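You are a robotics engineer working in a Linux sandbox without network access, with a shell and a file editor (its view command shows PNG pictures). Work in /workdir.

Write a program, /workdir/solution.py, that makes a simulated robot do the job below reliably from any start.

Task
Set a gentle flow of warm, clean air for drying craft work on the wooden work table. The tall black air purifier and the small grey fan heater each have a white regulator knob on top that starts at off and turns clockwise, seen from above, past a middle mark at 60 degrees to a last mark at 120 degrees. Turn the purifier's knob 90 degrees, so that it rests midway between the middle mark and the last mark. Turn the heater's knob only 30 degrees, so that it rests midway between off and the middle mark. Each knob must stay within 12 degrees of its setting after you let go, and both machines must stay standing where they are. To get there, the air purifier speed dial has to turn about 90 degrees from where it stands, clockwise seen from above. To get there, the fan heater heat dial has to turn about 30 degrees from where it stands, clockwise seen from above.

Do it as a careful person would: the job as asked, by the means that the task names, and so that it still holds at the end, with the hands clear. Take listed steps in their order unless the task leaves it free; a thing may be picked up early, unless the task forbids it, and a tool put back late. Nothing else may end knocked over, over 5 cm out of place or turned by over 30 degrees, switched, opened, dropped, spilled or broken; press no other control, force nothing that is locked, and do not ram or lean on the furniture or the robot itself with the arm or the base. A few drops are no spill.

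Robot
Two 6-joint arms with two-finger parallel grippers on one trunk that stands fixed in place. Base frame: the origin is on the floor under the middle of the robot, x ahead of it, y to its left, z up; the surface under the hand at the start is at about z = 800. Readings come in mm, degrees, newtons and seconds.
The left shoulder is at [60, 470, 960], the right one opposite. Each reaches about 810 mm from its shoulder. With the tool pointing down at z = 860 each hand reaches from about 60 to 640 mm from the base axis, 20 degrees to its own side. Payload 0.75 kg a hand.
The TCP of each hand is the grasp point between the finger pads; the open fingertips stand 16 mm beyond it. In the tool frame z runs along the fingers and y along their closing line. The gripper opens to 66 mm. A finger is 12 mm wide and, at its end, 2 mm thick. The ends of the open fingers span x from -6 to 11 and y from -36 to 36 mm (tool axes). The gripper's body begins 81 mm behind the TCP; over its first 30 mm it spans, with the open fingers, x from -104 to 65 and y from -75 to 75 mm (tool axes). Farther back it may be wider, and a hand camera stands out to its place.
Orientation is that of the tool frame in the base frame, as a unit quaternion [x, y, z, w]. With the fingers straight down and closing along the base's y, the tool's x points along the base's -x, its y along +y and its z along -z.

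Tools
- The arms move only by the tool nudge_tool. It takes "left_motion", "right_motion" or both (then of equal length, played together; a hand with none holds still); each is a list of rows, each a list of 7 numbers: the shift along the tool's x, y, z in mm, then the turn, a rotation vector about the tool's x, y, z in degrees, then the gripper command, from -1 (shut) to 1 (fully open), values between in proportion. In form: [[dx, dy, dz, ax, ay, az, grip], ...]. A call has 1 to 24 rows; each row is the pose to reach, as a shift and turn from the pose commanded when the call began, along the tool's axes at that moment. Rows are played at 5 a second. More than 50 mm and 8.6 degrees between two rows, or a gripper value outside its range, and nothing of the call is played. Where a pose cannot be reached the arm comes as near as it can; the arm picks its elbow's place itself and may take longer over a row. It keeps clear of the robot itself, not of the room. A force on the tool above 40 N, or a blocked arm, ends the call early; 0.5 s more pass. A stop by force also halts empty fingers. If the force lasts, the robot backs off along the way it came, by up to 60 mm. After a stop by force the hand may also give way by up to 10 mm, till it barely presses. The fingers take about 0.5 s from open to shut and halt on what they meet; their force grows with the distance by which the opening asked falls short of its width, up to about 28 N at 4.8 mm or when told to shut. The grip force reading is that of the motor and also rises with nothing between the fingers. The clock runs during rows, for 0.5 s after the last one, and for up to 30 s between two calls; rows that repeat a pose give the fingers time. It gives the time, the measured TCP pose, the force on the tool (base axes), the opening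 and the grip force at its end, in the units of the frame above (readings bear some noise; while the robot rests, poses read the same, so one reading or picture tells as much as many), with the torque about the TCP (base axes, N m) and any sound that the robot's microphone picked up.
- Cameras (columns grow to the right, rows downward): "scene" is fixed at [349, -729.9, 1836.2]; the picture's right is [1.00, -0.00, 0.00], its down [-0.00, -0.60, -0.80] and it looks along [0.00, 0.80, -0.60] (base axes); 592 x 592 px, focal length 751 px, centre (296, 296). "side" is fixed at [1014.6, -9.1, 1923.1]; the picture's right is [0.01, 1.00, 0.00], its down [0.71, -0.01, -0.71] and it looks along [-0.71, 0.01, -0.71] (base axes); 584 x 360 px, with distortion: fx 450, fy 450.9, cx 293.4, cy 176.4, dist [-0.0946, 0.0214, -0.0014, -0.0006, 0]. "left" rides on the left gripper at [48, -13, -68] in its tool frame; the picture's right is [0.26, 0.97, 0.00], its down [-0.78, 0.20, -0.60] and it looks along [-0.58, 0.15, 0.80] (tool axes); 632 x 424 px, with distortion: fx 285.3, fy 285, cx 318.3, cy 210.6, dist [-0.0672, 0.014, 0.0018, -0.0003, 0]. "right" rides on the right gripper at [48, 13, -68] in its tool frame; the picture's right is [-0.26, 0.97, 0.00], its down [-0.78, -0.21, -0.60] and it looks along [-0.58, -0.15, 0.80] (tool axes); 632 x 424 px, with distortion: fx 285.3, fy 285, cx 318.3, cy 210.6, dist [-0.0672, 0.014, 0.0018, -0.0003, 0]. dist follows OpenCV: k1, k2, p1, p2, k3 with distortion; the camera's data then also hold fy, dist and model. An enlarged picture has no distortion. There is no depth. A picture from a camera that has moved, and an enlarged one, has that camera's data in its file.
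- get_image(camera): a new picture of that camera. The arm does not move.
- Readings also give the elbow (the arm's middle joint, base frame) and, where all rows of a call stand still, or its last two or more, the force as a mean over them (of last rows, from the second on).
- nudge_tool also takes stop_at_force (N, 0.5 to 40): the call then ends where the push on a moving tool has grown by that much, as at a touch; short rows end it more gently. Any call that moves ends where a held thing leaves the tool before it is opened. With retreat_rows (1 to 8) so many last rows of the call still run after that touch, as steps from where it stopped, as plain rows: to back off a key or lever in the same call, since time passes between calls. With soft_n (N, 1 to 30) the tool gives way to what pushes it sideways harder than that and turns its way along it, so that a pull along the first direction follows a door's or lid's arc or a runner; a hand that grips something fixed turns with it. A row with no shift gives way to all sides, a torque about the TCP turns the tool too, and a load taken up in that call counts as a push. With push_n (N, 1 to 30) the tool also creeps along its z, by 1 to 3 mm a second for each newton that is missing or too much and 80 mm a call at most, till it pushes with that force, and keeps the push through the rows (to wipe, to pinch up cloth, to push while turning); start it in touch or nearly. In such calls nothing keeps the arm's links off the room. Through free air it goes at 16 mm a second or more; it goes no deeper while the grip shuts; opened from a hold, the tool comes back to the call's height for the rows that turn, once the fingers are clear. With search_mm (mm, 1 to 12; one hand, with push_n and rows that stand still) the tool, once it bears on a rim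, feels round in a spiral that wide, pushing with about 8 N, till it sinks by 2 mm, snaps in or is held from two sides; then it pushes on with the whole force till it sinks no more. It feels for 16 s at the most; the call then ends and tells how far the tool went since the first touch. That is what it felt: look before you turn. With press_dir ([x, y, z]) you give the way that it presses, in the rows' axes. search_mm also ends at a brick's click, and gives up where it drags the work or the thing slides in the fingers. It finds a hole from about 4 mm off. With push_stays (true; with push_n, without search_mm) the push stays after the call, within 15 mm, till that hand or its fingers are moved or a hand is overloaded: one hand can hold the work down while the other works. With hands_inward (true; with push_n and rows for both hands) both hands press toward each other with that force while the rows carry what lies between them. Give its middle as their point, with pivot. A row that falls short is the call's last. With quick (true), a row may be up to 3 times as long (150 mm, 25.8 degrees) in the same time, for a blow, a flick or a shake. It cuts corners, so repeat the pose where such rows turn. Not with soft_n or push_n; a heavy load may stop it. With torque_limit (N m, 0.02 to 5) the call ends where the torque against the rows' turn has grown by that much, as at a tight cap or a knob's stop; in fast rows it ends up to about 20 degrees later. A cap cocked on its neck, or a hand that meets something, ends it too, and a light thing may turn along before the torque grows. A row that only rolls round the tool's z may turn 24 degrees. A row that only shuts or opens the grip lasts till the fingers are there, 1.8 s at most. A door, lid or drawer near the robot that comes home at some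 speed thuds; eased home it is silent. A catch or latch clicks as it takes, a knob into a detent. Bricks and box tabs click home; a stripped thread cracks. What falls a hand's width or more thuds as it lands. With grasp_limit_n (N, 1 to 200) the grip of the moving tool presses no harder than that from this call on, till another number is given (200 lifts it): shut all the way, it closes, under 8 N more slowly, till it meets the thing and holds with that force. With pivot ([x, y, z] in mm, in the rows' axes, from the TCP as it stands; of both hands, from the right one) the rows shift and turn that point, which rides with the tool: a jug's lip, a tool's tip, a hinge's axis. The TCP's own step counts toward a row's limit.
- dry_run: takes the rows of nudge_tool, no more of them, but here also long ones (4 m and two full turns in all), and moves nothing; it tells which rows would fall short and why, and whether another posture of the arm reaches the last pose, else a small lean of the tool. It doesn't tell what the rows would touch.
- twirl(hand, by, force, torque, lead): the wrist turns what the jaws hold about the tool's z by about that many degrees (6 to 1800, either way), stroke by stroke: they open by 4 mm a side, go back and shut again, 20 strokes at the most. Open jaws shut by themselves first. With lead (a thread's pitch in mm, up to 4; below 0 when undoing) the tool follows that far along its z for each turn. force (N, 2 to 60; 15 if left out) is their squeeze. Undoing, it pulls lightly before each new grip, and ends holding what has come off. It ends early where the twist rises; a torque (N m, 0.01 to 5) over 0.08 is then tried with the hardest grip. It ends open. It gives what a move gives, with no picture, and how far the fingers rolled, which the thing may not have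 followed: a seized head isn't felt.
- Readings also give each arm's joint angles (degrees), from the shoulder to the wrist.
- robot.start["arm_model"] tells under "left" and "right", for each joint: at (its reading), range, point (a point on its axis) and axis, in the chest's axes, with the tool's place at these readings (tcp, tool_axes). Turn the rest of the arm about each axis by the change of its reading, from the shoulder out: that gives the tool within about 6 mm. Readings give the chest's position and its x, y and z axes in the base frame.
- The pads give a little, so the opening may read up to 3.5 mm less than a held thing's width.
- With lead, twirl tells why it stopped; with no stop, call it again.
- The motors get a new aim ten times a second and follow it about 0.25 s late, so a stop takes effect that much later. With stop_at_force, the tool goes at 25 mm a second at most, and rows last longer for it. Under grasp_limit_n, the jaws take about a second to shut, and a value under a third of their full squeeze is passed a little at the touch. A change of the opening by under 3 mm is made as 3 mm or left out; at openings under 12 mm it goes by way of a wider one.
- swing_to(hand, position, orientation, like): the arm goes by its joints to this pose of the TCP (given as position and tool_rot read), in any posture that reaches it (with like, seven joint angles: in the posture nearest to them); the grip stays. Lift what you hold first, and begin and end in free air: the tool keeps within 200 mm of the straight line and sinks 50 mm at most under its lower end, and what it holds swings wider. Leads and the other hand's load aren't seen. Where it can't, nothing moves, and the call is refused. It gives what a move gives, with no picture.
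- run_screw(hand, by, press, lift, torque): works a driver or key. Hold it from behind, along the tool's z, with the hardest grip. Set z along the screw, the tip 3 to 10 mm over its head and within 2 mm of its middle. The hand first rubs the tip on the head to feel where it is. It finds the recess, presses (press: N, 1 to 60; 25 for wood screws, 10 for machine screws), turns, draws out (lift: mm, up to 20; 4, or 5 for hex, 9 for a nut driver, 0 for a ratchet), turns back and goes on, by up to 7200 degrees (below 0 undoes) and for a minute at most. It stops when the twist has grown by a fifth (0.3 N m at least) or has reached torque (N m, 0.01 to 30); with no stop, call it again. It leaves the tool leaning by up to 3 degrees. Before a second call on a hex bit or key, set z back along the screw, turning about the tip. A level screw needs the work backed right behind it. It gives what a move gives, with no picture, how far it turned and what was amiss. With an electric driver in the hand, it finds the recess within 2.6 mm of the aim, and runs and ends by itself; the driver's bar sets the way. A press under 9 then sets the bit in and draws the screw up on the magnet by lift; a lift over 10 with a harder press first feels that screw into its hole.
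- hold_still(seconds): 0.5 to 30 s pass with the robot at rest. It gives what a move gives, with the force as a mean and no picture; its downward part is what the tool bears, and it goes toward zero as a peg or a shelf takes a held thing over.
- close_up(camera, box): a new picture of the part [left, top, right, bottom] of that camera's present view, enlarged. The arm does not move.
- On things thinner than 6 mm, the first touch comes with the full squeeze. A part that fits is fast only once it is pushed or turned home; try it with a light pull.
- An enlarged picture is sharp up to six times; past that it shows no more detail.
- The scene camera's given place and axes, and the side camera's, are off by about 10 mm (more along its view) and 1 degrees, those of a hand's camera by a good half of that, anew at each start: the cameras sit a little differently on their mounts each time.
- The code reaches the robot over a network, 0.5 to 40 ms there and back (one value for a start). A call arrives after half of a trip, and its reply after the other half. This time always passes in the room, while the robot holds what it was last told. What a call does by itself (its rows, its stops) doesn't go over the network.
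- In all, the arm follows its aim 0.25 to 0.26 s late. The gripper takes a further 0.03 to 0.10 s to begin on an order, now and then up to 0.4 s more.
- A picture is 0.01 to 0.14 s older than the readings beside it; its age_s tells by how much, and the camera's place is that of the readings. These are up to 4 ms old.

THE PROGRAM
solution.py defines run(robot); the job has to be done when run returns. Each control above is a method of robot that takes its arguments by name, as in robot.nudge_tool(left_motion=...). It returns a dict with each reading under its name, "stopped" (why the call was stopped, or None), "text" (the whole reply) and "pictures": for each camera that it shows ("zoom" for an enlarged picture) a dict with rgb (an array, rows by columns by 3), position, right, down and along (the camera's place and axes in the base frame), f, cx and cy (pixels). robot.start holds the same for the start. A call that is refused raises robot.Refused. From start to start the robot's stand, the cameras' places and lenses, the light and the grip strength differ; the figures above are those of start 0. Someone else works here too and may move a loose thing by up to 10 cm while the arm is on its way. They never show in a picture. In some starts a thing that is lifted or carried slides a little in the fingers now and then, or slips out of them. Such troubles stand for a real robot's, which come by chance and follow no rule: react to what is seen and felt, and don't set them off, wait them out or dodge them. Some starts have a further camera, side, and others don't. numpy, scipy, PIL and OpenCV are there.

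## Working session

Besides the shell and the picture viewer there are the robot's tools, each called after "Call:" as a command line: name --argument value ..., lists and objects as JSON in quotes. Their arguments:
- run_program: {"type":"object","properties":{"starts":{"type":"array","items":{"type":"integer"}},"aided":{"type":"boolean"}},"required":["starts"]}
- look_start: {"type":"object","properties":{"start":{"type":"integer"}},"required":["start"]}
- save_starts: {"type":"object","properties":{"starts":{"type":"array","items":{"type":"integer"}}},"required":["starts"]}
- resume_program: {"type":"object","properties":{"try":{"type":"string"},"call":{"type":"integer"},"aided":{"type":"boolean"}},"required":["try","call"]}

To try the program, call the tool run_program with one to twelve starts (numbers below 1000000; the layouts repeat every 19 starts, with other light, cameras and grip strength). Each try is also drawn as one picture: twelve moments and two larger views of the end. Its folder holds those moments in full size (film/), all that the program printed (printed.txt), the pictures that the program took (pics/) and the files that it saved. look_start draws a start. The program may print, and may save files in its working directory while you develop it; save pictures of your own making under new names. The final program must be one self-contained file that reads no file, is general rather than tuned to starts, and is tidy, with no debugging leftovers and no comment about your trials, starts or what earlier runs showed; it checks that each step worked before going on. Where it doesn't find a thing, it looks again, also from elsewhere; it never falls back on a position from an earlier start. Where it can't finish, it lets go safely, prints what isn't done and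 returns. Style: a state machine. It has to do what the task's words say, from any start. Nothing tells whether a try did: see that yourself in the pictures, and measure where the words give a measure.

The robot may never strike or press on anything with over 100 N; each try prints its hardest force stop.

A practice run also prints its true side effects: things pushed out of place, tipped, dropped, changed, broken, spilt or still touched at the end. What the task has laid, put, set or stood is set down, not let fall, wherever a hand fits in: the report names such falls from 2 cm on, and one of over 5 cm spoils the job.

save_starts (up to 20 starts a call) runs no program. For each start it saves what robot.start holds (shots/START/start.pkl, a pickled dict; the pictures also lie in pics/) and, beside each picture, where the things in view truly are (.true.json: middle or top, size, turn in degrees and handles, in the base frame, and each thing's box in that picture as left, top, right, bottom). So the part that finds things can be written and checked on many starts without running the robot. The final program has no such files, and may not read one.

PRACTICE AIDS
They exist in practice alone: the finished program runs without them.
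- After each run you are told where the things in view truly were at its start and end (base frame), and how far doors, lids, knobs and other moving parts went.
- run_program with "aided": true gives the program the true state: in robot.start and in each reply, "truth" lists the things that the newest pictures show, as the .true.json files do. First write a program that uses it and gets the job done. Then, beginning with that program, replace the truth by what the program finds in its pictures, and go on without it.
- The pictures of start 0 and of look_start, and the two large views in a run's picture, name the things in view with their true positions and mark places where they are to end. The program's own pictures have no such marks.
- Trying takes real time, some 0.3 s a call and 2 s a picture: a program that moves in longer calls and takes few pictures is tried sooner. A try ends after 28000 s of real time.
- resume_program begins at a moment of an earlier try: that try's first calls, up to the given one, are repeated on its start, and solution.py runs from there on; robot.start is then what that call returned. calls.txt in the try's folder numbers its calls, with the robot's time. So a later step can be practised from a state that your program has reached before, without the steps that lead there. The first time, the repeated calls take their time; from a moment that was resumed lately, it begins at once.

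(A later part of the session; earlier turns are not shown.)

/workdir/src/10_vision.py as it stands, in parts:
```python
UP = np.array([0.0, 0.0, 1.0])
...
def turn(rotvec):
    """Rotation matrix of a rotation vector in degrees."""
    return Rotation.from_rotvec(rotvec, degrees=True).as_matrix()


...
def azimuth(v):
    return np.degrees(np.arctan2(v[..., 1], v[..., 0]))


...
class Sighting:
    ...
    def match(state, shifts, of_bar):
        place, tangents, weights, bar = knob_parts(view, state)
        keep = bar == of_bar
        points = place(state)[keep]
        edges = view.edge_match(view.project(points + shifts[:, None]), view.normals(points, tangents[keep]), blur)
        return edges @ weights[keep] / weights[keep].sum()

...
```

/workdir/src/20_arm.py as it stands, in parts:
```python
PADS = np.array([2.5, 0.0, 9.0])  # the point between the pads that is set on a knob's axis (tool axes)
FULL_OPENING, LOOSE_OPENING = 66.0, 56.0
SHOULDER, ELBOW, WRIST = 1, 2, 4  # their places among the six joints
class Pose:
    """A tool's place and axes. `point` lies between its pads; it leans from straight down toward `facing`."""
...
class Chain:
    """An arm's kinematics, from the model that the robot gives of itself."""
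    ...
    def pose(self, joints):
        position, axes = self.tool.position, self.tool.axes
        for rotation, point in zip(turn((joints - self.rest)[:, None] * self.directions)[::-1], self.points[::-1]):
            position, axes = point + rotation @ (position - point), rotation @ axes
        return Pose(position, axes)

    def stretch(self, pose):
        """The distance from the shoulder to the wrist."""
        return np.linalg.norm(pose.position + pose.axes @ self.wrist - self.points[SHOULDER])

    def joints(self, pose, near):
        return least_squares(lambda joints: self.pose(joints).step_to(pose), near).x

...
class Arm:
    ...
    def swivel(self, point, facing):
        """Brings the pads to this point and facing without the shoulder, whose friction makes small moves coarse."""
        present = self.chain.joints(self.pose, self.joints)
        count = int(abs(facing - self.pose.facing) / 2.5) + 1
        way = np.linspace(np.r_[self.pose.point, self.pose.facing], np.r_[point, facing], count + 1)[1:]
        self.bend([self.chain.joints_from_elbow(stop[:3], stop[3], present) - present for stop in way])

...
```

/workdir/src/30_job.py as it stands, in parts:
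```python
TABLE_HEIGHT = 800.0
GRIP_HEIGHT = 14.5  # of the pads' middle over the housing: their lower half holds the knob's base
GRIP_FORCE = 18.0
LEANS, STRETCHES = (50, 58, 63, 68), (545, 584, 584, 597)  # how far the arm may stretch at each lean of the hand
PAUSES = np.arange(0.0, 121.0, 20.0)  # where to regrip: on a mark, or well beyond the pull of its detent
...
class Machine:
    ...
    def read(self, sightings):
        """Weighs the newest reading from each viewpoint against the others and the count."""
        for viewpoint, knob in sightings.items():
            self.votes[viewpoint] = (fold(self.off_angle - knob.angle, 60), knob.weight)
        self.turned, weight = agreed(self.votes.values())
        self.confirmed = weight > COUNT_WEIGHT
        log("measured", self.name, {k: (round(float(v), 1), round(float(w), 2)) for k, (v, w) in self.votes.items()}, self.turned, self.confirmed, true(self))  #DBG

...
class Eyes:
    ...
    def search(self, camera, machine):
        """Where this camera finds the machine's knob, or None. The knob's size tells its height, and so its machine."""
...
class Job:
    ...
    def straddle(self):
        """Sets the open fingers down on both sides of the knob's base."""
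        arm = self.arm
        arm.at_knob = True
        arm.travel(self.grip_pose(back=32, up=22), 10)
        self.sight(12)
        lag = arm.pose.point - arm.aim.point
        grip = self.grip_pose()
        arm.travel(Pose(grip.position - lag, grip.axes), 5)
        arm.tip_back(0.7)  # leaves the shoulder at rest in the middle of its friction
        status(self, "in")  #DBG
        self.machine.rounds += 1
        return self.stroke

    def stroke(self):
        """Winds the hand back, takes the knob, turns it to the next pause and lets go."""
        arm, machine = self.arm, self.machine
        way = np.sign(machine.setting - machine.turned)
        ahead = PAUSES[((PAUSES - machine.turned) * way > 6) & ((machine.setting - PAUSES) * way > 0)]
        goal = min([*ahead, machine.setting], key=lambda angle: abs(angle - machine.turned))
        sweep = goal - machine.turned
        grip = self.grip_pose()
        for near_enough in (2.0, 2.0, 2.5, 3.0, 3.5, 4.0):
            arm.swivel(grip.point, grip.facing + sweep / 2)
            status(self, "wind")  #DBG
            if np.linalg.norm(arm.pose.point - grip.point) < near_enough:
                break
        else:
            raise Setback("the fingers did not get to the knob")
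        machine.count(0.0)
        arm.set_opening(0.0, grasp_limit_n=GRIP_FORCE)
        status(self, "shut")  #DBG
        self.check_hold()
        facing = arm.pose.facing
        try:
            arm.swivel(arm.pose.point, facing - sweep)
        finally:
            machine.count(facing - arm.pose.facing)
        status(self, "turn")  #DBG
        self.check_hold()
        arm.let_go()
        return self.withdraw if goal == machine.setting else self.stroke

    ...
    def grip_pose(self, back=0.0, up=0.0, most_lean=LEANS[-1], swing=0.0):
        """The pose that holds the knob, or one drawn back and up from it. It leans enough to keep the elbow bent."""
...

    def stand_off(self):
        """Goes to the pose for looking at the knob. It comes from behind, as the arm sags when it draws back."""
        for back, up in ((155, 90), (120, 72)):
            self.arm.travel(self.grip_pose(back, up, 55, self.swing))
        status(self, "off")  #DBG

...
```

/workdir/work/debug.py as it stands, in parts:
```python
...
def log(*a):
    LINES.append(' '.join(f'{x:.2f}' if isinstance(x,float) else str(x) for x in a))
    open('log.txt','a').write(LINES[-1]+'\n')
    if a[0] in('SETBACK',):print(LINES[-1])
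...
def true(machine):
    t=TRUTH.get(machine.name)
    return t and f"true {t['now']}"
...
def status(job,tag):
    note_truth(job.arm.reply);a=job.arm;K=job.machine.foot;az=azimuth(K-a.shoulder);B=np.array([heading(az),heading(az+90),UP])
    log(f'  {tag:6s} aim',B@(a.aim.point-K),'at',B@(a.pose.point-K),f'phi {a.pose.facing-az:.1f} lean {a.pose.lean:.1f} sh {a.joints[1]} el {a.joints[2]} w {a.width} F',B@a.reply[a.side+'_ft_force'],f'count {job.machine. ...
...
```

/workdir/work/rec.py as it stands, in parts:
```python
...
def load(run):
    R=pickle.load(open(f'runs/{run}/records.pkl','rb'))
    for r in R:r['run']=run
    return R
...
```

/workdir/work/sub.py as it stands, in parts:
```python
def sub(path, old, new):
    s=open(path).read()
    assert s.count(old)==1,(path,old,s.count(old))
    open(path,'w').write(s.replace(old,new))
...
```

View /workdir/runs/016_start32/film.png

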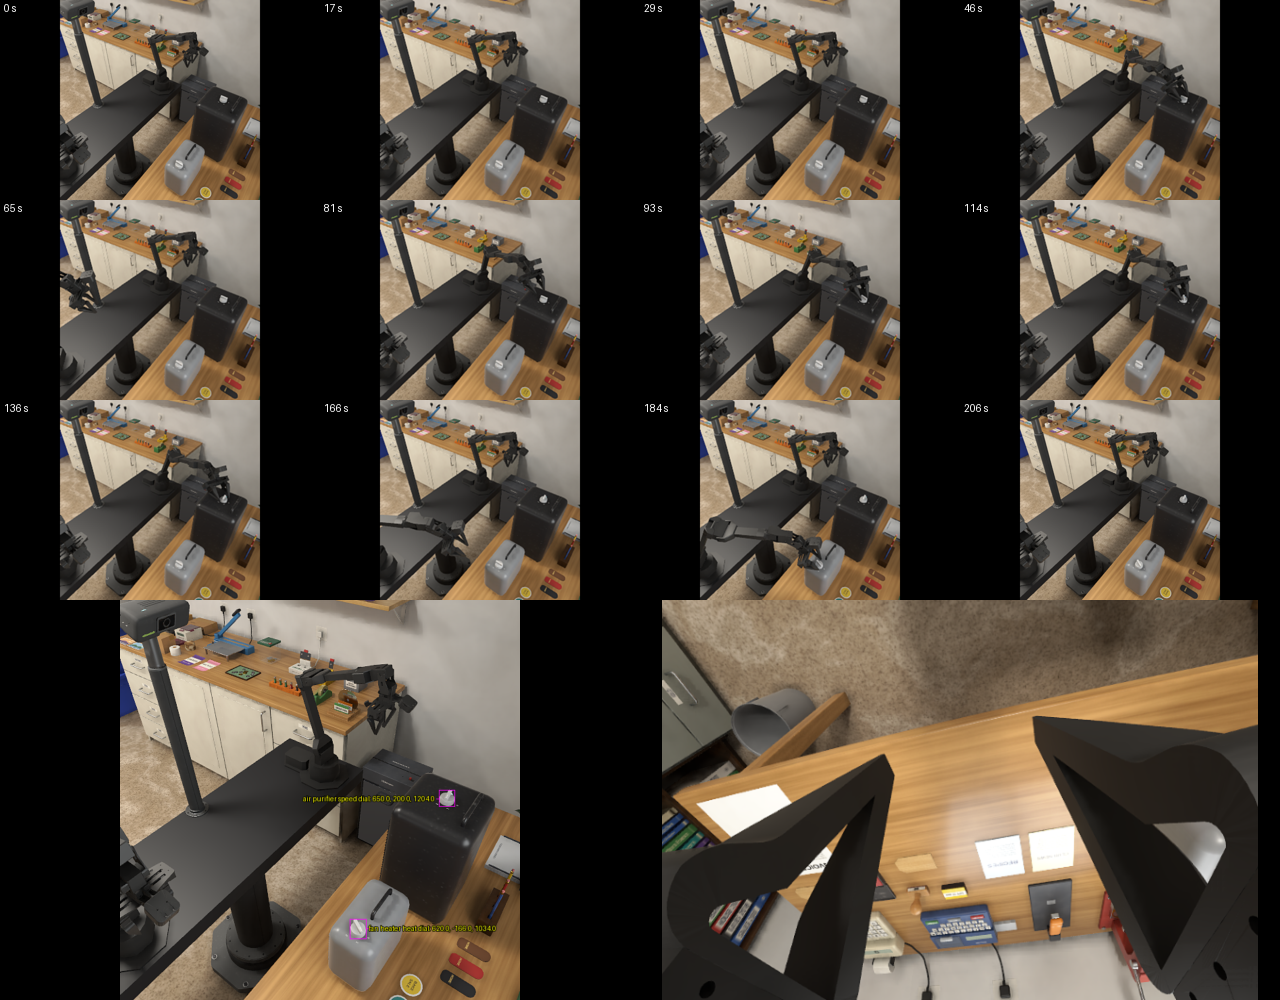

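```bash
cd /workdir && python -c "
from PIL import Image
ims=[Image.open(f'runs/016_start32/film/{n}') for n in ('03_46s.png','06_93s.png','07_114s.png')]
print(ims[0].size)
W,H=ims[0].size
box=(int(W*.55),int(H*.2),int(W*1.0),int(H*.65))
out=Image.new('RGB',(1500,500))
for i,im in enumerate(ims): out.paste(im.crop(box).resize((500,500),Image.LANCZOS),(500*i,0))
out.save('work/s32_film.png')
"; grep -n "" runs/016_start32/calls.txt | sed -n 25,45p; ls runs/016_start32/pics | head -60; cat work/debug.py; cat work/build.sh; cat work/stats.py
```

```text
(640, 400)
25:25 39.7 s nudge_tool
26:26 39.7 s get_image
27:27 39.8 s close_up
28:28 42.8 s nudge_tool
29:29 43.8 s nudge_tool
30:30 45.6 s nudge_tool
31:31 46.5 s nudge_tool
32:32 47.5 s nudge_tool
33:33 48.5 s nudge_tool
34:34 49.4 s nudge_tool
35:35 50.4 s nudge_tool
36:36 52.1 s nudge_tool
37:37 56.3 s nudge_tool
38:38 58.5 s nudge_tool
39:39 60.6 s nudge_tool
40:40 63.4 s nudge_tool
41:41 63.4 s get_image
42:42 64.6 s close_up
43:43 68.1 s nudge_tool
44:44 70.3 s nudge_tool
45:45 72.4 s nudge_tool
000_left.json
000_left.png
000_right.json
000_right.png
000_scene.json
000_scene.png
000_side.json
000_side.png
001_left.json
001_left.png
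005_left.json
005_left.png
006_zoom.json
006_zoom.png
007_zoom.json
007_zoom.png
008_zoom.json
008_zoom.png
009_zoom.json
009_zoom.png
010_zoom.json
010_zoom.png
011_zoom.json
011_zoom.png
016_right.json
016_right.png
020_right.json
020_right.png
021_zoom.json
021_zoom.png
029_left.json
029_left.png
030_zoom.json
030_zoom.png
033_left.json
033_left.png
034_zoom.json
034_zoom.png
051_right.json
051_right.png
052_zoom.json
052_zoom.png
061_left.json
061_left.png
062_zoom.json
062_zoom.png
064_left.json
064_left.png
065_zoom.json
065_zoom.png
108_left.json
108_left.png
109_zoom.json
109_zoom.png
115_right.json
115_right.png
116_zoom.json
116_zoom.png
124_right.json
124_right.png


import pickle
np.set_printoptions(precision=1, suppress=True, linewidth=200)
RECORDS, LINES, TRUTH = [], [], {}
def log(*a):
    LINES.append(' '.join(f'{x:.2f}' if isinstance(x,float) else str(x) for x in a))
    open('log.txt','a').write(LINES[-1]+'\n')
    if a[0] in('SETBACK',):print(LINES[-1])
def note_truth(reply):
    for t in reply.get('truth') or []:
        if 'dial' in t['name']:TRUTH['air purifier' if 'purifier' in t['name'] else 'fan heater']=t
def true(machine):
    t=TRUTH.get(machine.name)
    return t and f"true {t['now']}"
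def record(eyes,camera,reply,guess,sideways,depth,tilt,tilt_spread,knob):
    note_truth(reply);pic=dict(reply['pictures']['zoom']);pic['rgb']=cv2.imencode('.png',pic['rgb'])[1]
    RECORDS.append(dict(camera=camera,pic=pic,shift=eyes.shift(camera),args=(guess,sideways,depth,tilt,tilt_spread),state=knob.state,base=knob.base_match,bar=knob.bar_match,truth=dict(TRUTH)))
    log(f'  look {camera} s{sideways} foot',knob.foot,'off',knob.foot-guess,f'ang {fold(knob.angle,-45):.1f} tilt',knob.tilt[:2],f'q {knob.base_match:.2f} {knob.bar_match:.2f}')
def status(job,tag):
    note_truth(job.arm.reply);a=job.arm;K=job.machine.foot;az=azimuth(K-a.shoulder);B=np.array([heading(az),heading(az+90),UP])
    log(f'  {tag:6s} aim',B@(a.aim.point-K),'at',B@(a.pose.point-K),f'phi {a.pose.facing-az:.1f} lean {a.pose.lean:.1f} sh {a.joints[1]} el {a.joints[2]} w {a.width} F',B@a.reply[a.side+'_ft_force'],f'count {job.machine.turned:.1f}',true(job.machine),a.reply.get('sound') or '')
def finish():
    pickle.dump(RECORDS,open('records.pkl','wb'))
#!/bin/bash
# build.sh final | debug [extra files]
cd /workdir
if [ "$1" = final ]; then cat src/*.py | grep -v '#DBG' > solution.py; else shift; cat src/*.py work/debug.py "$@" > solution.py; fi
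python -m py_compile solution.py && wc -l solution.py; rm -rf __pycache__
import sys,re,glob,numpy as np
np.set_printoptions(precision=1,suppress=True,linewidth=200)
for d in sys.argv[1:]:
    L=open(d+'/log.txt').read().splitlines()
    def vec(l,key):return np.array(re.search(key+r' \[([^\]]*)\]',l).group(1).split(),float)
    S=[l for l in L if re.match(r'  (in|wind|shut|turn|off|lifted) ',l)]
    z=[vec(l,' at')[2] for l in S if l.split()[0] in('shut','turn')]
    zall=[vec(l,' at')[2] for l in S if l.split()[0] in('shut','turn','wind','in')]
    w=[float(re.search(r' w ([\d.]+)',l).group(1)) for l in S if l.split()[0] in('shut','turn')]
    F=[np.linalg.norm(vec(l,' F')) for l in S]
    lean=[float(re.search(r' lean ([\d.]+)',l).group(1)) for l in S if l.split()[0]=='in']
    q=[(l.split()[1],)+tuple(map(float,l.split()[-2:])) for l in L if l.startswith('  look') and l.split()[1] in('left','right')]
    print(d,'z grip %.1f-%.1f all %.1f-%.1f w %.1f-%.1f Fmax %.0f'%(min(z),max(z),min(zall),max(zall),min(w),max(w),max(F)),'winds',sum(l.split()[0]=='wind' for l in S),'strokes',len(z)//2,'lean',lean,'hand q min %.2f %.2f'%(min(x[1] for x in q),min(x[2] for x in q)),'setbacks',sum('SETBACK' in l for l in L))
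    print('     ',[l[9:] for l in L if l.startswith('measured') and 'true 0.0' not in l],[l for l in L if l.startswith('fingers')])
```

View /workdir/work/s32_film.png

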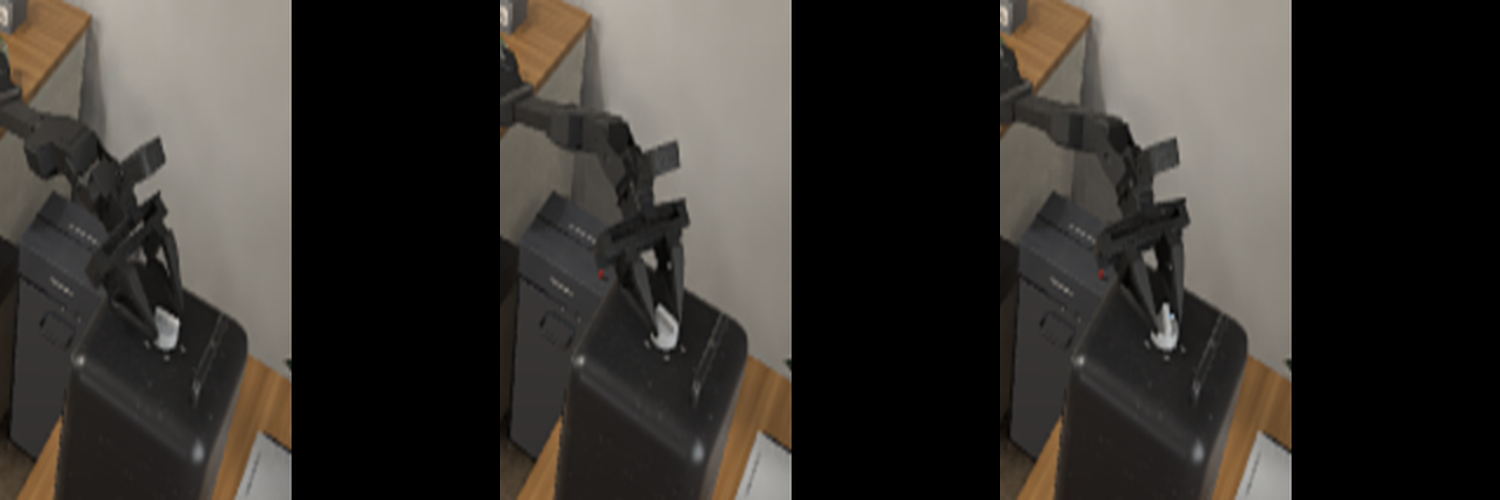

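```bash
cd /workdir && cat > solution.py <<'EOF'
import numpy as np
from PIL import Image
def run(robot):
    print({k:v for k,v in robot.start.items() if k.startswith('left')})
    K=np.array([600.,225.,1200.])
    for cam in ('scene','side'):
        p=robot.get_image(camera=cam)['pictures'][cam]
        d=K-np.array(p['position']); z=d@np.array(p['along'])
        u=p['cx']+p['f']*(d@np.array(p['right']))/z; v=p['cy']+p['f']*(d@np.array(p['down']))/z
        h=p['rgb'].shape; r=130*p['f']/z; a=h[1]/h[0]
        q=robot.close_up(camera=cam,box=[int(u-r*a),int(v-r),int(u+r*a),int(v+r)])['pictures']['zoom']
        Image.fromarray((255*(q['rgb']/255.)**0.55).astype(np.uint8)).save(f'probe_{cam}.png')
    q=robot.get_image(camera='left')['pictures']['left']
    print('cam',q['position'])
    Image.fromarray((255*(q['rgb']/255.)**0.55).astype(np.uint8)).save('probe_left.png')
EOF
ls shots/32; python - <<'EOF'
import json,glob
f=sorted(glob.glob('/workdir/shots/32/pics/*scene*.true.json'))
print(f)
for t in json.load(open(f[0])) if isinstance(json.load(open(f[0])),list) else json.load(open(f[0])).get('things',[]):
    if 'purif' in t['name'] or 'heater' in t['name']: print(t)
EOF
```

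```text
pics
start.pkl
['/workdir/shots/32/pics/000_scene.true.json']
{'name': 'air purifier speed dial', 'centre': [650.0, 200.0, 1204.0], 'handles': [[650.0, 200.0, 1203.0]], 'moves': 'turns', 'axis': [0.0, 0.0, -1.0], 'pivot': [650.0, 200.0, 1193.0], 'now': 0.0, 'shut_open': [0.0, 120.0], 'box': [472, 282, 496, 305]}
{'name': 'fan heater heat dial', 'centre': [620.0, -165.0, 1034.0], 'handles': [[620.0, -165.0, 1033.0]], 'moves': 'turns', 'axis': [0.0, 0.0, -1.0], 'pivot': [620.0, -165.0, 1023.0], 'now': 0.0, 'shut_open': [0.0, 120.0], 'box': [340, 474, 364, 501]}
```

Call:
resume_program --try "016_start32" --call 35

```text
start 32: the program ran to its end; ended at 51 s after 5 calls; force stops 0; side effects: purifier is still touched; picture: runs/017_start32/film.png
truly, at the start (base frame, mm): air purifier speed dial middle [650.0, 200.0, 1204.0], turned to 0.0 degrees (shut 0.0, open 120.0); fan heater heat dial middle [620.0, -165.0, 1034.0], turned to 0.0 degrees (shut 0.0, open 120.0)
truly, at the end (base frame, mm): air purifier speed dial middle [650.0, 200.0, 1204.0], turned to 0.0 degrees (shut 0.0, open 120.0); fan heater heat dial middle [620.0, -165.0, 1034.0], turned to 0.0 degrees (shut 0.0, open 120.0); air purifier middle [650.0, 200.0, 1011.0], turned -90.0 degrees; pencil middle [866.0, 195.0, 895.0], turned 90.0 degrees; pencil middle [866.0, 240.0, 895.0], turned 90.0 degrees; pencil middle [866.0, 285.0, 895.0], turned 90.0 degrees; fan heater middle [620.0, -100.0, 926.0], turned -90.0 degrees
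truly, parts that move: air purifier speed dial turns from 0 (shut) to 120 (open) degrees: 0 at the start, 0 to 0 on the way, 0 at the end; fan heater heat dial turns from 0 (shut) to 120 (open) degrees: 0 at the start, 0 to 0 on the way, 0 at the end
{'left_position': [646.3, 205.3, 1215.1], 'left_tool_rot': [0.106, 0.836, -0.067, 0.535], 'left_ft_force': [2.0, 1.9, 8.4], 'left_wrist_torque': [0.1, 1.14, -0.06], 'left_grip_width': 56.1, 'left_grip_force': 0.1, 'left_joint angles': [28.1, 24.9, 0.0, 47.2, -18.0, 44.8, 18.7], 'left_elbow': [219.2, 385.0, 1207.1], "left joints allow a turn about the tool's z of": [190.0, -150.0]}
cam [ 565.2  212.8 1200.6]
```

```bash
cd /workdir && ls runs/017_start32 && python -c "
from PIL import Image
a=Image.open('runs/017_start32/probe_scene.png');b=Image.open('runs/017_start32/probe_side.png');c=Image.open('runs/017_start32/probe_left.png')
print(a.size,b.size,c.size)
W=a.size[0]+max(b.size[0],c.size[0]);H=max(a.size[1],b.size[1]+c.size[1])
o=Image.new('RGB',(W,H));o.paste(a,(0,0));o.paste(b,(a.size[0],0));o.paste(c,(a.size[0],b.size[1]));o.save('work/s32_probe.png')
"
```

```text
calls.txt
film
film.png
pics
printed.txt
probe_left.png
probe_scene.png
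probe_side.png
solution.py
(592, 592) (584, 359) (632, 424)
```

View /workdir/work/s32_probe.png

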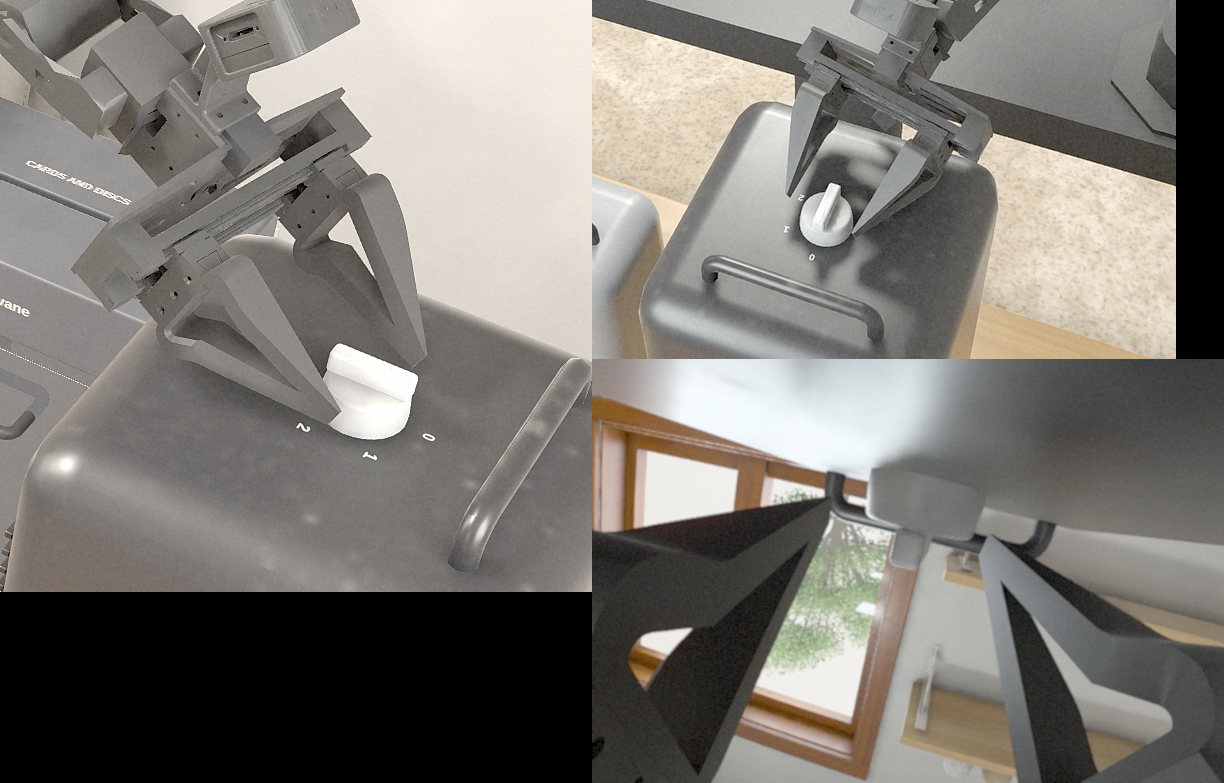

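```bash
cd /workdir && cat > work/clear.py <<'EOF'
import sys,re,glob,numpy as np
np.set_printoptions(precision=1,suppress=True,linewidth=200)
def vec(l,key):return np.array(re.search(key+r' \[([^\]]*)\]',l).group(1).split(),float)
for d in sys.argv[1:]:
    try:L=open(d+'/log.txt').read().splitlines()
    except: continue
    rows=[];tilt=np.zeros(2);foot=None
    for l in L:
        if l.startswith('  look') and l.split()[1] in('left','right') and l.split()[2]=='s12':
            tilt=vec(l,'tilt');foot=vec(l,'foot')
        if re.match(r'  (in|wind|shut|turn) ',l) and foot is not None and foot[2]>1100 and foot[0]>600:
            at=vec(l,' at');aim=vec(l,'aim');lean=float(re.search(r' lean ([\d.]+)',l).group(1));el=float(re.search(r' el ([\d.]+)',l).group(1))
            az=np.radians(-24.5);t=-tilt[0]*np.sin(az)+tilt[1]*np.cos(az)
            r=np.radians(lean);rt=np.radians(lean+t)
            rows.append((at[2],lean,at[2]-45.5*np.sin(r)+77*np.cos(r),at[2]-45.5*np.sin(rt)+77*np.cos(rt),aim[2]-at[2],el,t))
    if rows:
        R=np.array(rows)
        print(d,'n',len(R),'z %.1f-%.1f'%(R[:,0].min(),R[:,0].max()),'lean in %.1f  %.1f-%.1f'%(R[0,1],R[:,1].min(),R[:,1].max()),'tilt %.1f'%R[0,6],'cam read min %.1f med %.1f | tilted min %.1f'%(R[:,2].min(),np.median(R[:,2]),R[:,3].min()),'aim-at first %.1f min %.1f'%(R[0,4],R[:,4].min()),'el %.1f-%.1f'%(R[:,5].min(),R[:,5].max()))
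EOF
python work/clear.py runs/01[0-6]_*
python - <<'EOF'
import pickle,sys,numpy as np
src=''.join(l for f in ('00_head','10_vision','20_arm') for l in open(f'/workdir/src/{f}.py') if '#DBG' not in l)
exec(src)
st=pickle.load(open('/workdir/shots/32/start.pkl','rb'))
c=Chain(st,'left');sh=c.points[SHOULDER];print('length',c.length)
K=np.array([650,200,1193+14.5]);az=azimuth(K-sh)
near=np.array([28,25,45,-18,45,18.])
for lean in (52,54,56,57,58,59,60,62,64):
    print(lean,[round(c.stretch(Pose.at(K+dz*UP,az+s,lean)),1) for dz,s in((0,0),(8,0),(8,10))],'elbow',c.joints(Pose.at(K,az,lean),near).round(1)[1:3],'cam',round(14.5-45.5*np.sin(np.radians(lean))+77*np.cos(np.radians(lean)),1))
EOF
```

```text
runs/012_start26 n 21 z 9.9-21.8 lean in 60.0  59.2-61.0 tilt 2.5 cam read min 10.2 med 14.9 | tilted min 6.4 aim-at first 5.5 min 0.1 el 35.0-37.9
runs/013_start10 n 22 z 12.5-23.3 lean in 61.9  61.0-63.0 tilt 2.1 cam read min 8.3 med 10.2 | tilted min 5.1 aim-at first 5.2 min 1.3 el 40.1-42.9
runs/013_start1001 n 26 z 13.4-19.2 lean in 61.3  60.5-62.7 tilt 1.9 cam read min 9.2 med 12.3 | tilted min 6.1 aim-at first 12.1 min 2.4 el 40.1-42.2
runs/013_start1011 n 24 z 12.3-21.5 lean in 61.7  61.6-62.9 tilt 0.6 cam read min 7.6 med 10.7 | tilted min 6.6 aim-at first 7.8 min 2.2 el 41.3-43.3
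runs/013_start13 n 18 z 12.0-19.9 lean in 61.7  61.0-63.0 tilt 1.8 cam read min 7.5 med 10.8 | tilted min 4.6 aim-at first 7.2 min 0.4 el 41.1-43.2
runs/013_start4 n 19 z 13.3-18.3 lean in 61.4  61.2-62.8 tilt 1.5 cam read min 9.0 med 10.8 | tilted min 6.7 aim-at first 12.2 min 4.7 el 41.2-42.6
runs/014_start15 n 31 z 12.3-18.5 lean in 61.6  60.8-62.6 tilt 1.9 cam read min 8.2 med 9.6 | tilted min 5.3 aim-at first 8.0 min 1.7 el 40.0-42.6
runs/014_start20 n 23 z 10.7-18.1 lean in 62.8  62.8-65.5 tilt -0.2 cam read min 4.6 med 5.8 | tilted min 4.9 aim-at first 4.3 min 1.0 el 44.4-46.8
runs/014_start23 n 20 z 13.8-20.8 lean in 62.0  61.9-63.2 tilt 0.4 cam read min 9.3 med 10.9 | tilted min 8.4 aim-at first 4.8 min -2.1 el 41.1-43.5
runs/014_start29 n 24 z 12.6-20.4 lean in 59.7  59.7-64.5 tilt 2.2 cam read min 7.6 med 8.7 | tilted min 4.8 aim-at first 6.1 min -13.3 el 38.0-45.0
runs/016_start15 n 17 z 12.4-15.6 lean in 61.4  61.4-62.2 tilt 1.7 cam read min 8.2 med 11.1 | tilted min 5.6 aim-at first 11.8 min 7.3 el 40.4-42.5
runs/016_start20 n 19 z 11.7-17.0 lean in 62.4  62.0-64.2 tilt -0.3 cam read min 5.4 med 7.0 | tilted min 5.9 aim-at first 9.3 min 7.2 el 42.3-44.8
runs/016_start23 n 24 z 10.2-21.6 lean in 61.9  61.9-63.5 tilt 0.5 cam read min 5.7 med 9.9 | tilted min 5.0 aim-at first 3.8 min -4.5 el 40.7-44.6
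runs/016_start29 n 27 z 13.0-20.7 lean in 59.6  59.6-64.0 tilt 1.9 cam read min 7.6 med 8.9 | tilted min 5.0 aim-at first 8.2 min -16.9 el 39.0-44.8
runs/016_start32 n 31 z 12.6-20.8 lean in 61.6  61.6-65.1 tilt 1.5 cam read min 8.9 med 9.4 | tilted min 6.7 aim-at first 7.4 min -17.0 el 42.2-47.2
runs/016_start34 n 33 z 13.0-17.8 lean in 61.8  60.8-63.8 tilt 1.9 cam read min 8.5 med 10.1 | tilted min 5.5 aim-at first 9.8 min -4.1 el 40.3-44.2
length 605.9635254185696
52 [np.float64(615.6), np.float64(620.5), np.float64(623.1)] elbow [41.1 11.2] cam 26.1
54 [np.float64(608.5), np.float64(613.4), np.float64(616.1)] elbow [41.1 11.2] cam 22.9
56 [np.float64(601.5), np.float64(606.4), np.float64(609.2)] elbow [34.4 25.1] cam 19.8
57 [np.float64(598.1), np.float64(603.0), np.float64(605.8)] elbow [32.2 29.7] cam 18.3
58 [np.float64(594.6), np.float64(599.5), np.float64(602.4)] elbow [30.5 33.4] cam 16.7
59 [np.float64(591.2), np.float64(596.1), np.float64(599.0)] elbow [29.1 36.5] cam 15.2
60 [np.float64(587.8), np.float64(592.7), np.float64(595.7)] elbow [27.8 39.3] cam 13.6
62 [np.float64(581.1), np.float64(586.0), np.float64(589.0)] elbow [25.7 44.1] cam 10.5
64 [np.float64(574.6), np.float64(579.4), np.float64(582.5)] elbow [24.  48.3] cam 7.4
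```

```bash
cd /workdir && cp -r src work/src_v3 && cat work/sub.py && python - <<'EOF'
import sys; sys.path.insert(0,'/workdir/work')
from sub import *
sub(A,'''FULL_OPENING, LOOSE_OPENING''','''CAMERA = np.array([48.0, 0.0, -68.0])  # the hand's camera, which hangs under a leaning hand (tool axes)
FULL_OPENING, LOOSE_OPENING''')
sub(J,'''GRIP_HEIGHT = 14.5  # of the pads' middle over the housing: their lower half holds the knob's base
''','''GRIP_HEIGHT = 15.0  # of the pads' middle over the housing: their lower half holds the knob's base
CAMERA_HEIGHT = 9.0  # the least that keeps the hand's camera off the housing
''')
sub(J,'(545, 584, 584, 597)','(545, 590, 590, 597)')
sub(J,'''        grip = self.grip_pose()
        for near_enough in (2.0, 2.0, 2.5, 3.0, 3.5, 4.0):
            arm.swivel(grip.point, grip.facing + sweep / 2)
            status(self, "wind")  #DBG
            if np.linalg.norm(arm.pose.point - grip.point) < near_enough:
                break
''','''        for near_enough in (2.0, 2.0, 2.5, 3.0, 3.5, 4.0):
            arm.swivel(self.grip_point(), self.grip_pose().facing + sweep / 2)
            status(self, "wind")  #DBG
            if np.linalg.norm(arm.pose.point - self.grip_point()) < near_enough:
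                break
''')
sub(J,'''    def stand_off(self):''','''    def grip_point(self):
        """Where the pads belong at the hand's present lean: the more it leans, the lower its camera hangs."""
        drop = (self.arm.pose.axes @ (PADS - CAMERA) @ turn(self.tilt))[2]
        return self.machine.foot + max(GRIP_HEIGHT, drop + CAMERA_HEIGHT) * UP

    def stand_off(self):''')
EOF
work/build.sh debug && python - <<'EOF'
import numpy as np
exec(''.join(l for f in ('00_head','10_vision','20_arm') for l in open(f'/workdir/src/{f}.py') if '#DBG' not in l))
for lean,t in((62,0),(62,2),(64,0)):
    p=Pose.at(np.zeros(3),0,lean);print(lean,t,(p.axes@(PADS-CAMERA)@turn([0,t,0]))[2])
print([s for s in range(40,120) if s%19 in(1,4,7,10,13,15)])
EOF
```

```text
def sub(path, old, new):
    s=open(path).read()
    assert s.count(old)==1,(path,old,s.count(old))
    open(path,'w').write(s.replace(old,new))
V,A,J='src/10_vision.py','src/20_arm.py','src/30_job.py'
873 solution.py
62 0 4.024805140567572
62 2 7.140550803853123
64 0 7.140550803853132
[42, 45, 48, 51, 53, 58, 61, 64, 67, 70, 72, 77, 80, 83, 86, 89, 91, 96, 99, 102, 105, 108, 110, 115, 118]
```

Call:
run_program --starts '[32,29,20,23,39,42,45,48,51,53]' --aided true

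```text
start 32: the program ran to its end; ended at 131 s after 90 calls; force stops 0; side effects: none; picture: runs/018_start32/film.png
truly, at the start (base frame, mm): air purifier speed dial middle [650.0, 200.0, 1204.0], turned to 0.0 degrees (shut 0.0, open 120.0); fan heater heat dial middle [620.0, -165.0, 1034.0], turned to 0.0 degrees (shut 0.0, open 120.0)
truly, at the end (base frame, mm): air purifier speed dial middle [650.0, 200.0, 1204.0], turned to 88.7 degrees (shut 0.0, open 120.0); fan heater heat dial middle [620.0, -166.0, 1034.0], turned to 28.8 degrees (shut 0.0, open 120.0)
truly, parts that move: air purifier speed dial turns from 0 (shut) to 120 (open) degrees: 0 at the start, 0 to 88.8 on the way, 88.7 at the end; fan heater heat dial turns from 0 (shut) to 120 (open) degrees: 0 at the start, 0 to 28.8 on the way, 28.8 at the end
The air purifier's knob rests at 88 degrees.
The fan heater's knob rests at 28 degrees.

start 29: the program ran to its end; ended at 136 s after 93 calls; force stops 0; side effects: none; picture: runs/018_start29/film.png
truly, at the start (base frame, mm): air purifier speed dial middle [650.0, 200.0, 1204.0], turned to 0.0 degrees (shut 0.0, open 120.0); fan heater heat dial middle [620.0, -165.0, 1034.0], turned to 0.0 degrees (shut 0.0, open 120.0)
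truly, at the end (base frame, mm): air purifier speed dial middle [650.0, 200.0, 1204.0], turned to 89.4 degrees (shut 0.0, open 120.0); fan heater heat dial middle [620.0, -166.0, 1034.0], turned to 27.9 degrees (shut 0.0, open 120.0)
truly, parts that move: air purifier speed dial turns from 0 (shut) to 120 (open) degrees: 0 at the start, 0 to 89.4 on the way, 89.4 at the end; fan heater heat dial turns from 0 (shut) to 120 (open) degrees: 0 at the start, 0 to 27.9 on the way, 27.9 at the end
The air purifier's knob rests at 89 degrees.
The fan heater's knob rests at 28 degrees.

start 20: the program ran to its end; ended at 127 s after 96 calls; force stops 0; side effects: none; picture: runs/018_start20/film.png
truly, at the start (base frame, mm): air purifier speed dial middle [650.0, 200.0, 1204.0], turned to 0.0 degrees (shut 0.0, open 120.0); fan heater heat dial middle [620.0, -165.0, 1034.0], turned to 0.0 degrees (shut 0.0, open 120.0)
truly, at the end (base frame, mm): air purifier speed dial middle [650.0, 200.0, 1204.0], turned to 89.5 degrees (shut 0.0, open 120.0); fan heater heat dial middle [621.0, -166.0, 1034.0], turned to 29.4 degrees (shut 0.0, open 120.0)
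truly, parts that move: air purifier speed dial turns from 0 (shut) to 120 (open) degrees: 0 at the start, 0 to 89.5 on the way, 89.5 at the end; fan heater heat dial turns from 0 (shut) to 120 (open) degrees: 0 at the start, 0 to 29.4 on the way, 29.4 at the end
The air purifier's knob rests at 88 degrees.
The fan heater's knob rests at 28 degrees.

start 23: the program ran to its end; ended at 124 s after 88 calls; force stops 0; side effects: none; picture: runs/018_start23/film.png
truly, at the start (base frame, mm): air purifier speed dial middle [650.0, 200.0, 1204.0], turned to 0.0 degrees (shut 0.0, open 120.0); fan heater heat dial middle [620.0, -165.0, 1034.0], turned to 0.0 degrees (shut 0.0, open 120.0)
truly, at the end (base frame, mm): air purifier speed dial middle [650.0, 200.0, 1204.0], turned to 87.9 degrees (shut 0.0, open 120.0); fan heater heat dial middle [620.0, -165.0, 1034.0], turned to 30.2 degrees (shut 0.0, open 120.0)
truly, parts that move: air purifier speed dial turns from 0 (shut) to 120 (open) degrees: 0 at the start, 0 to 87.9 on the way, 87.9 at the end; fan heater heat dial turns from 0 (shut) to 120 (open) degrees: 0 at the start, 0 to 30.2 on the way, 30.2 at the end
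The air purifier's knob rests at 87 degrees.
The fan heater's knob rests at 31 degrees.

start 39: the program ran to its end; ended at 129 s after 93 calls; force stops 0; side effects: none; picture: runs/018_start39/film.png
truly, at the start (base frame, mm): air purifier speed dial middle [650.0, 200.0, 1204.0], turned to 0.0 degrees (shut 0.0, open 120.0); fan heater heat dial middle [620.0, -165.0, 1034.0], turned to 0.0 degrees (shut 0.0, open 120.0)
truly, at the end (base frame, mm): air purifier speed dial middle [650.0, 200.0, 1204.0], turned to 90.9 degrees (shut 0.0, open 120.0); fan heater heat dial middle [620.0, -167.0, 1034.0], turned to 29.8 degrees (shut 0.0, open 120.0)
truly, parts that move: air purifier speed dial turns from 0 (shut) to 120 (open) degrees: 0 at the start, 0 to 90.9 on the way, 90.9 at the end; fan heater heat dial turns from 0 (shut) to 120 (open) degrees: 0 at the start, 0 to 29.8 on the way, 29.8 at the end
The air purifier's knob rests at 90 degrees.
The fan heater's knob rests at 29 degrees.

start 42: the program ran to its end; ended at 132 s after 96 calls; force stops 0; side effects: none; picture: runs/018_start42/film.png
truly, at the start (base frame, mm): air purifier speed dial middle [650.0, 200.0, 1204.0], turned to 0.0 degrees (shut 0.0, open 120.0); fan heater heat dial middle [620.0, -165.0, 1034.0], turned to 0.0 degrees (shut 0.0, open 120.0)
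truly, at the end (base frame, mm): air purifier speed dial middle [650.0, 200.0, 1204.0], turned to 90.8 degrees (shut 0.0, open 120.0); fan heater heat dial middle [620.0, -165.0, 1034.0], turned to 30.5 degrees (shut 0.0, open 120.0)
truly, parts that move: air purifier speed dial turns from 0 (shut) to 120 (open) degrees: 0 at the start, 0 to 90.8 on the way, 90.8 at the end; fan heater heat dial turns from 0 (shut) to 120 (open) degrees: 0 at the start, 0 to 30.5 on the way, 30.5 at the end
The air purifier's knob rests at 89 degrees.
The fan heater's knob rests at 30 degrees.

start 45: the program ran to its end; ended at 125 s after 87 calls; force stops 0; side effects: none; picture: runs/018_start45/film.png
truly, at the start (base frame, mm): air purifier speed dial middle [650.0, 200.0, 1204.0], turned to 0.0 degrees (shut 0.0, open 120.0); fan heater heat dial middle [620.0, -165.0, 1034.0], turned to 0.0 degrees (shut 0.0, open 120.0)
truly, at the end (base frame, mm): air purifier speed dial middle [650.0, 200.0, 1204.0], turned to 88.8 degrees (shut 0.0, open 120.0); fan heater heat dial middle [620.0, -166.0, 1034.0], turned to 28.6 degrees (shut 0.0, open 120.0)
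truly, parts that move: air purifier speed dial turns from 0 (shut) to 120 (open) degrees: 0 at the start, 0 to 88.8 on the way, 88.8 at the end; fan heater heat dial turns from 0 (shut) to 120 (open) degrees: 0 at the start, 0 to 28.6 on the way, 28.6 at the end
The air purifier's knob rests at 88 degrees.
The fan heater's knob rests at 28 degrees.

start 48: the program ran to its end; ended at 132 s after 95 calls; force stops 0; side effects: none; picture: runs/018_start48/film.png
truly, at the start (base frame, mm): air purifier speed dial middle [650.0, 200.0, 1204.0], turned to 0.0 degrees (shut 0.0, open 120.0); fan heater heat dial middle [620.0, -165.0, 1034.0], turned to 0.0 degrees (shut 0.0, open 120.0)
truly, at the end (base frame, mm): air purifier speed dial middle [650.0, 200.0, 1204.0], turned to 88.8 degrees (shut 0.0, open 120.0); fan heater heat dial middle [622.0, -166.0, 1034.0], turned to 28.8 degrees (shut 0.0, open 120.0)
truly, parts that move: air purifier speed dial turns from 0 (shut) to 120 (open) degrees: 0 at the start, 0 to 88.8 on the way, 88.8 at the end; fan heater heat dial turns from 0 (shut) to 120 (open) degrees: 0 at the start, 0 to 28.8 on the way, 28.8 at the end
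The air purifier's knob rests at 89 degrees.
The fan heater's knob rests at 28 degrees.

start 51: the program ran to its end; ended at 148 s after 110 calls; force stops 0; side effects: none; picture: runs/018_start51/film.png
truly, at the start (base frame, mm): air purifier speed dial middle [650.0, 200.0, 1204.0], turned to 0.0 degrees (shut 0.0, open 120.0); fan heater heat dial middle [620.0, -165.0, 1034.0], turned to 0.0 degrees (shut 0.0, open 120.0)
truly, at the end (base frame, mm): air purifier speed dial middle [650.0, 200.0, 1204.0], turned to 89.0 degrees (shut 0.0, open 120.0); fan heater heat dial middle [621.0, -166.0, 1034.0], turned to 29.3 degrees (shut 0.0, open 120.0)
truly, parts that move: air purifier speed dial turns from 0 (shut) to 120 (open) degrees: 0 at the start, 0 to 89 on the way, 89 at the end; fan heater heat dial turns from 0 (shut) to 120 (open) degrees: 0 at the start, 0 to 29.3 on the way, 29.3 at the end
SETBACK the hand's camera did not see the knob
The air purifier's knob rests at 89 degrees.
The fan heater's knob rests at 28 degrees.

start 53: the program ran to its end; ended at 132 s after 94 calls; force stops 0; side effects: none; picture: runs/018_start53/film.png
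truly, at the start (base frame, mm): air purifier speed dial middle [650.0, 200.0, 1204.0], turned to 0.0 degrees (shut 0.0, open 120.0); fan heater heat dial middle [620.0, -165.0, 1034.0], turned to 0.0 degrees (shut 0.0, open 120.0)
truly, at the end (base frame, mm): air purifier speed dial middle [650.0, 200.0, 1204.0], turned to 88.9 degrees (shut 0.0, open 120.0); fan heater heat dial middle [621.0, -166.0, 1034.0], turned to 28.6 degrees (shut 0.0, open 120.0)
truly, parts that move: air purifier speed dial turns from 0 (shut) to 120 (open) degrees: 0 at the start, 0 to 88.9 on the way, 88.9 at the end; fan heater heat dial turns from 0 (shut) to 120 (open) degrees: 0 at the start, 0 to 28.6 on the way, 28.6 at the end
The air purifier's knob rests at 89 degrees.
The fan heater's knob rests at 28 degrees.
```

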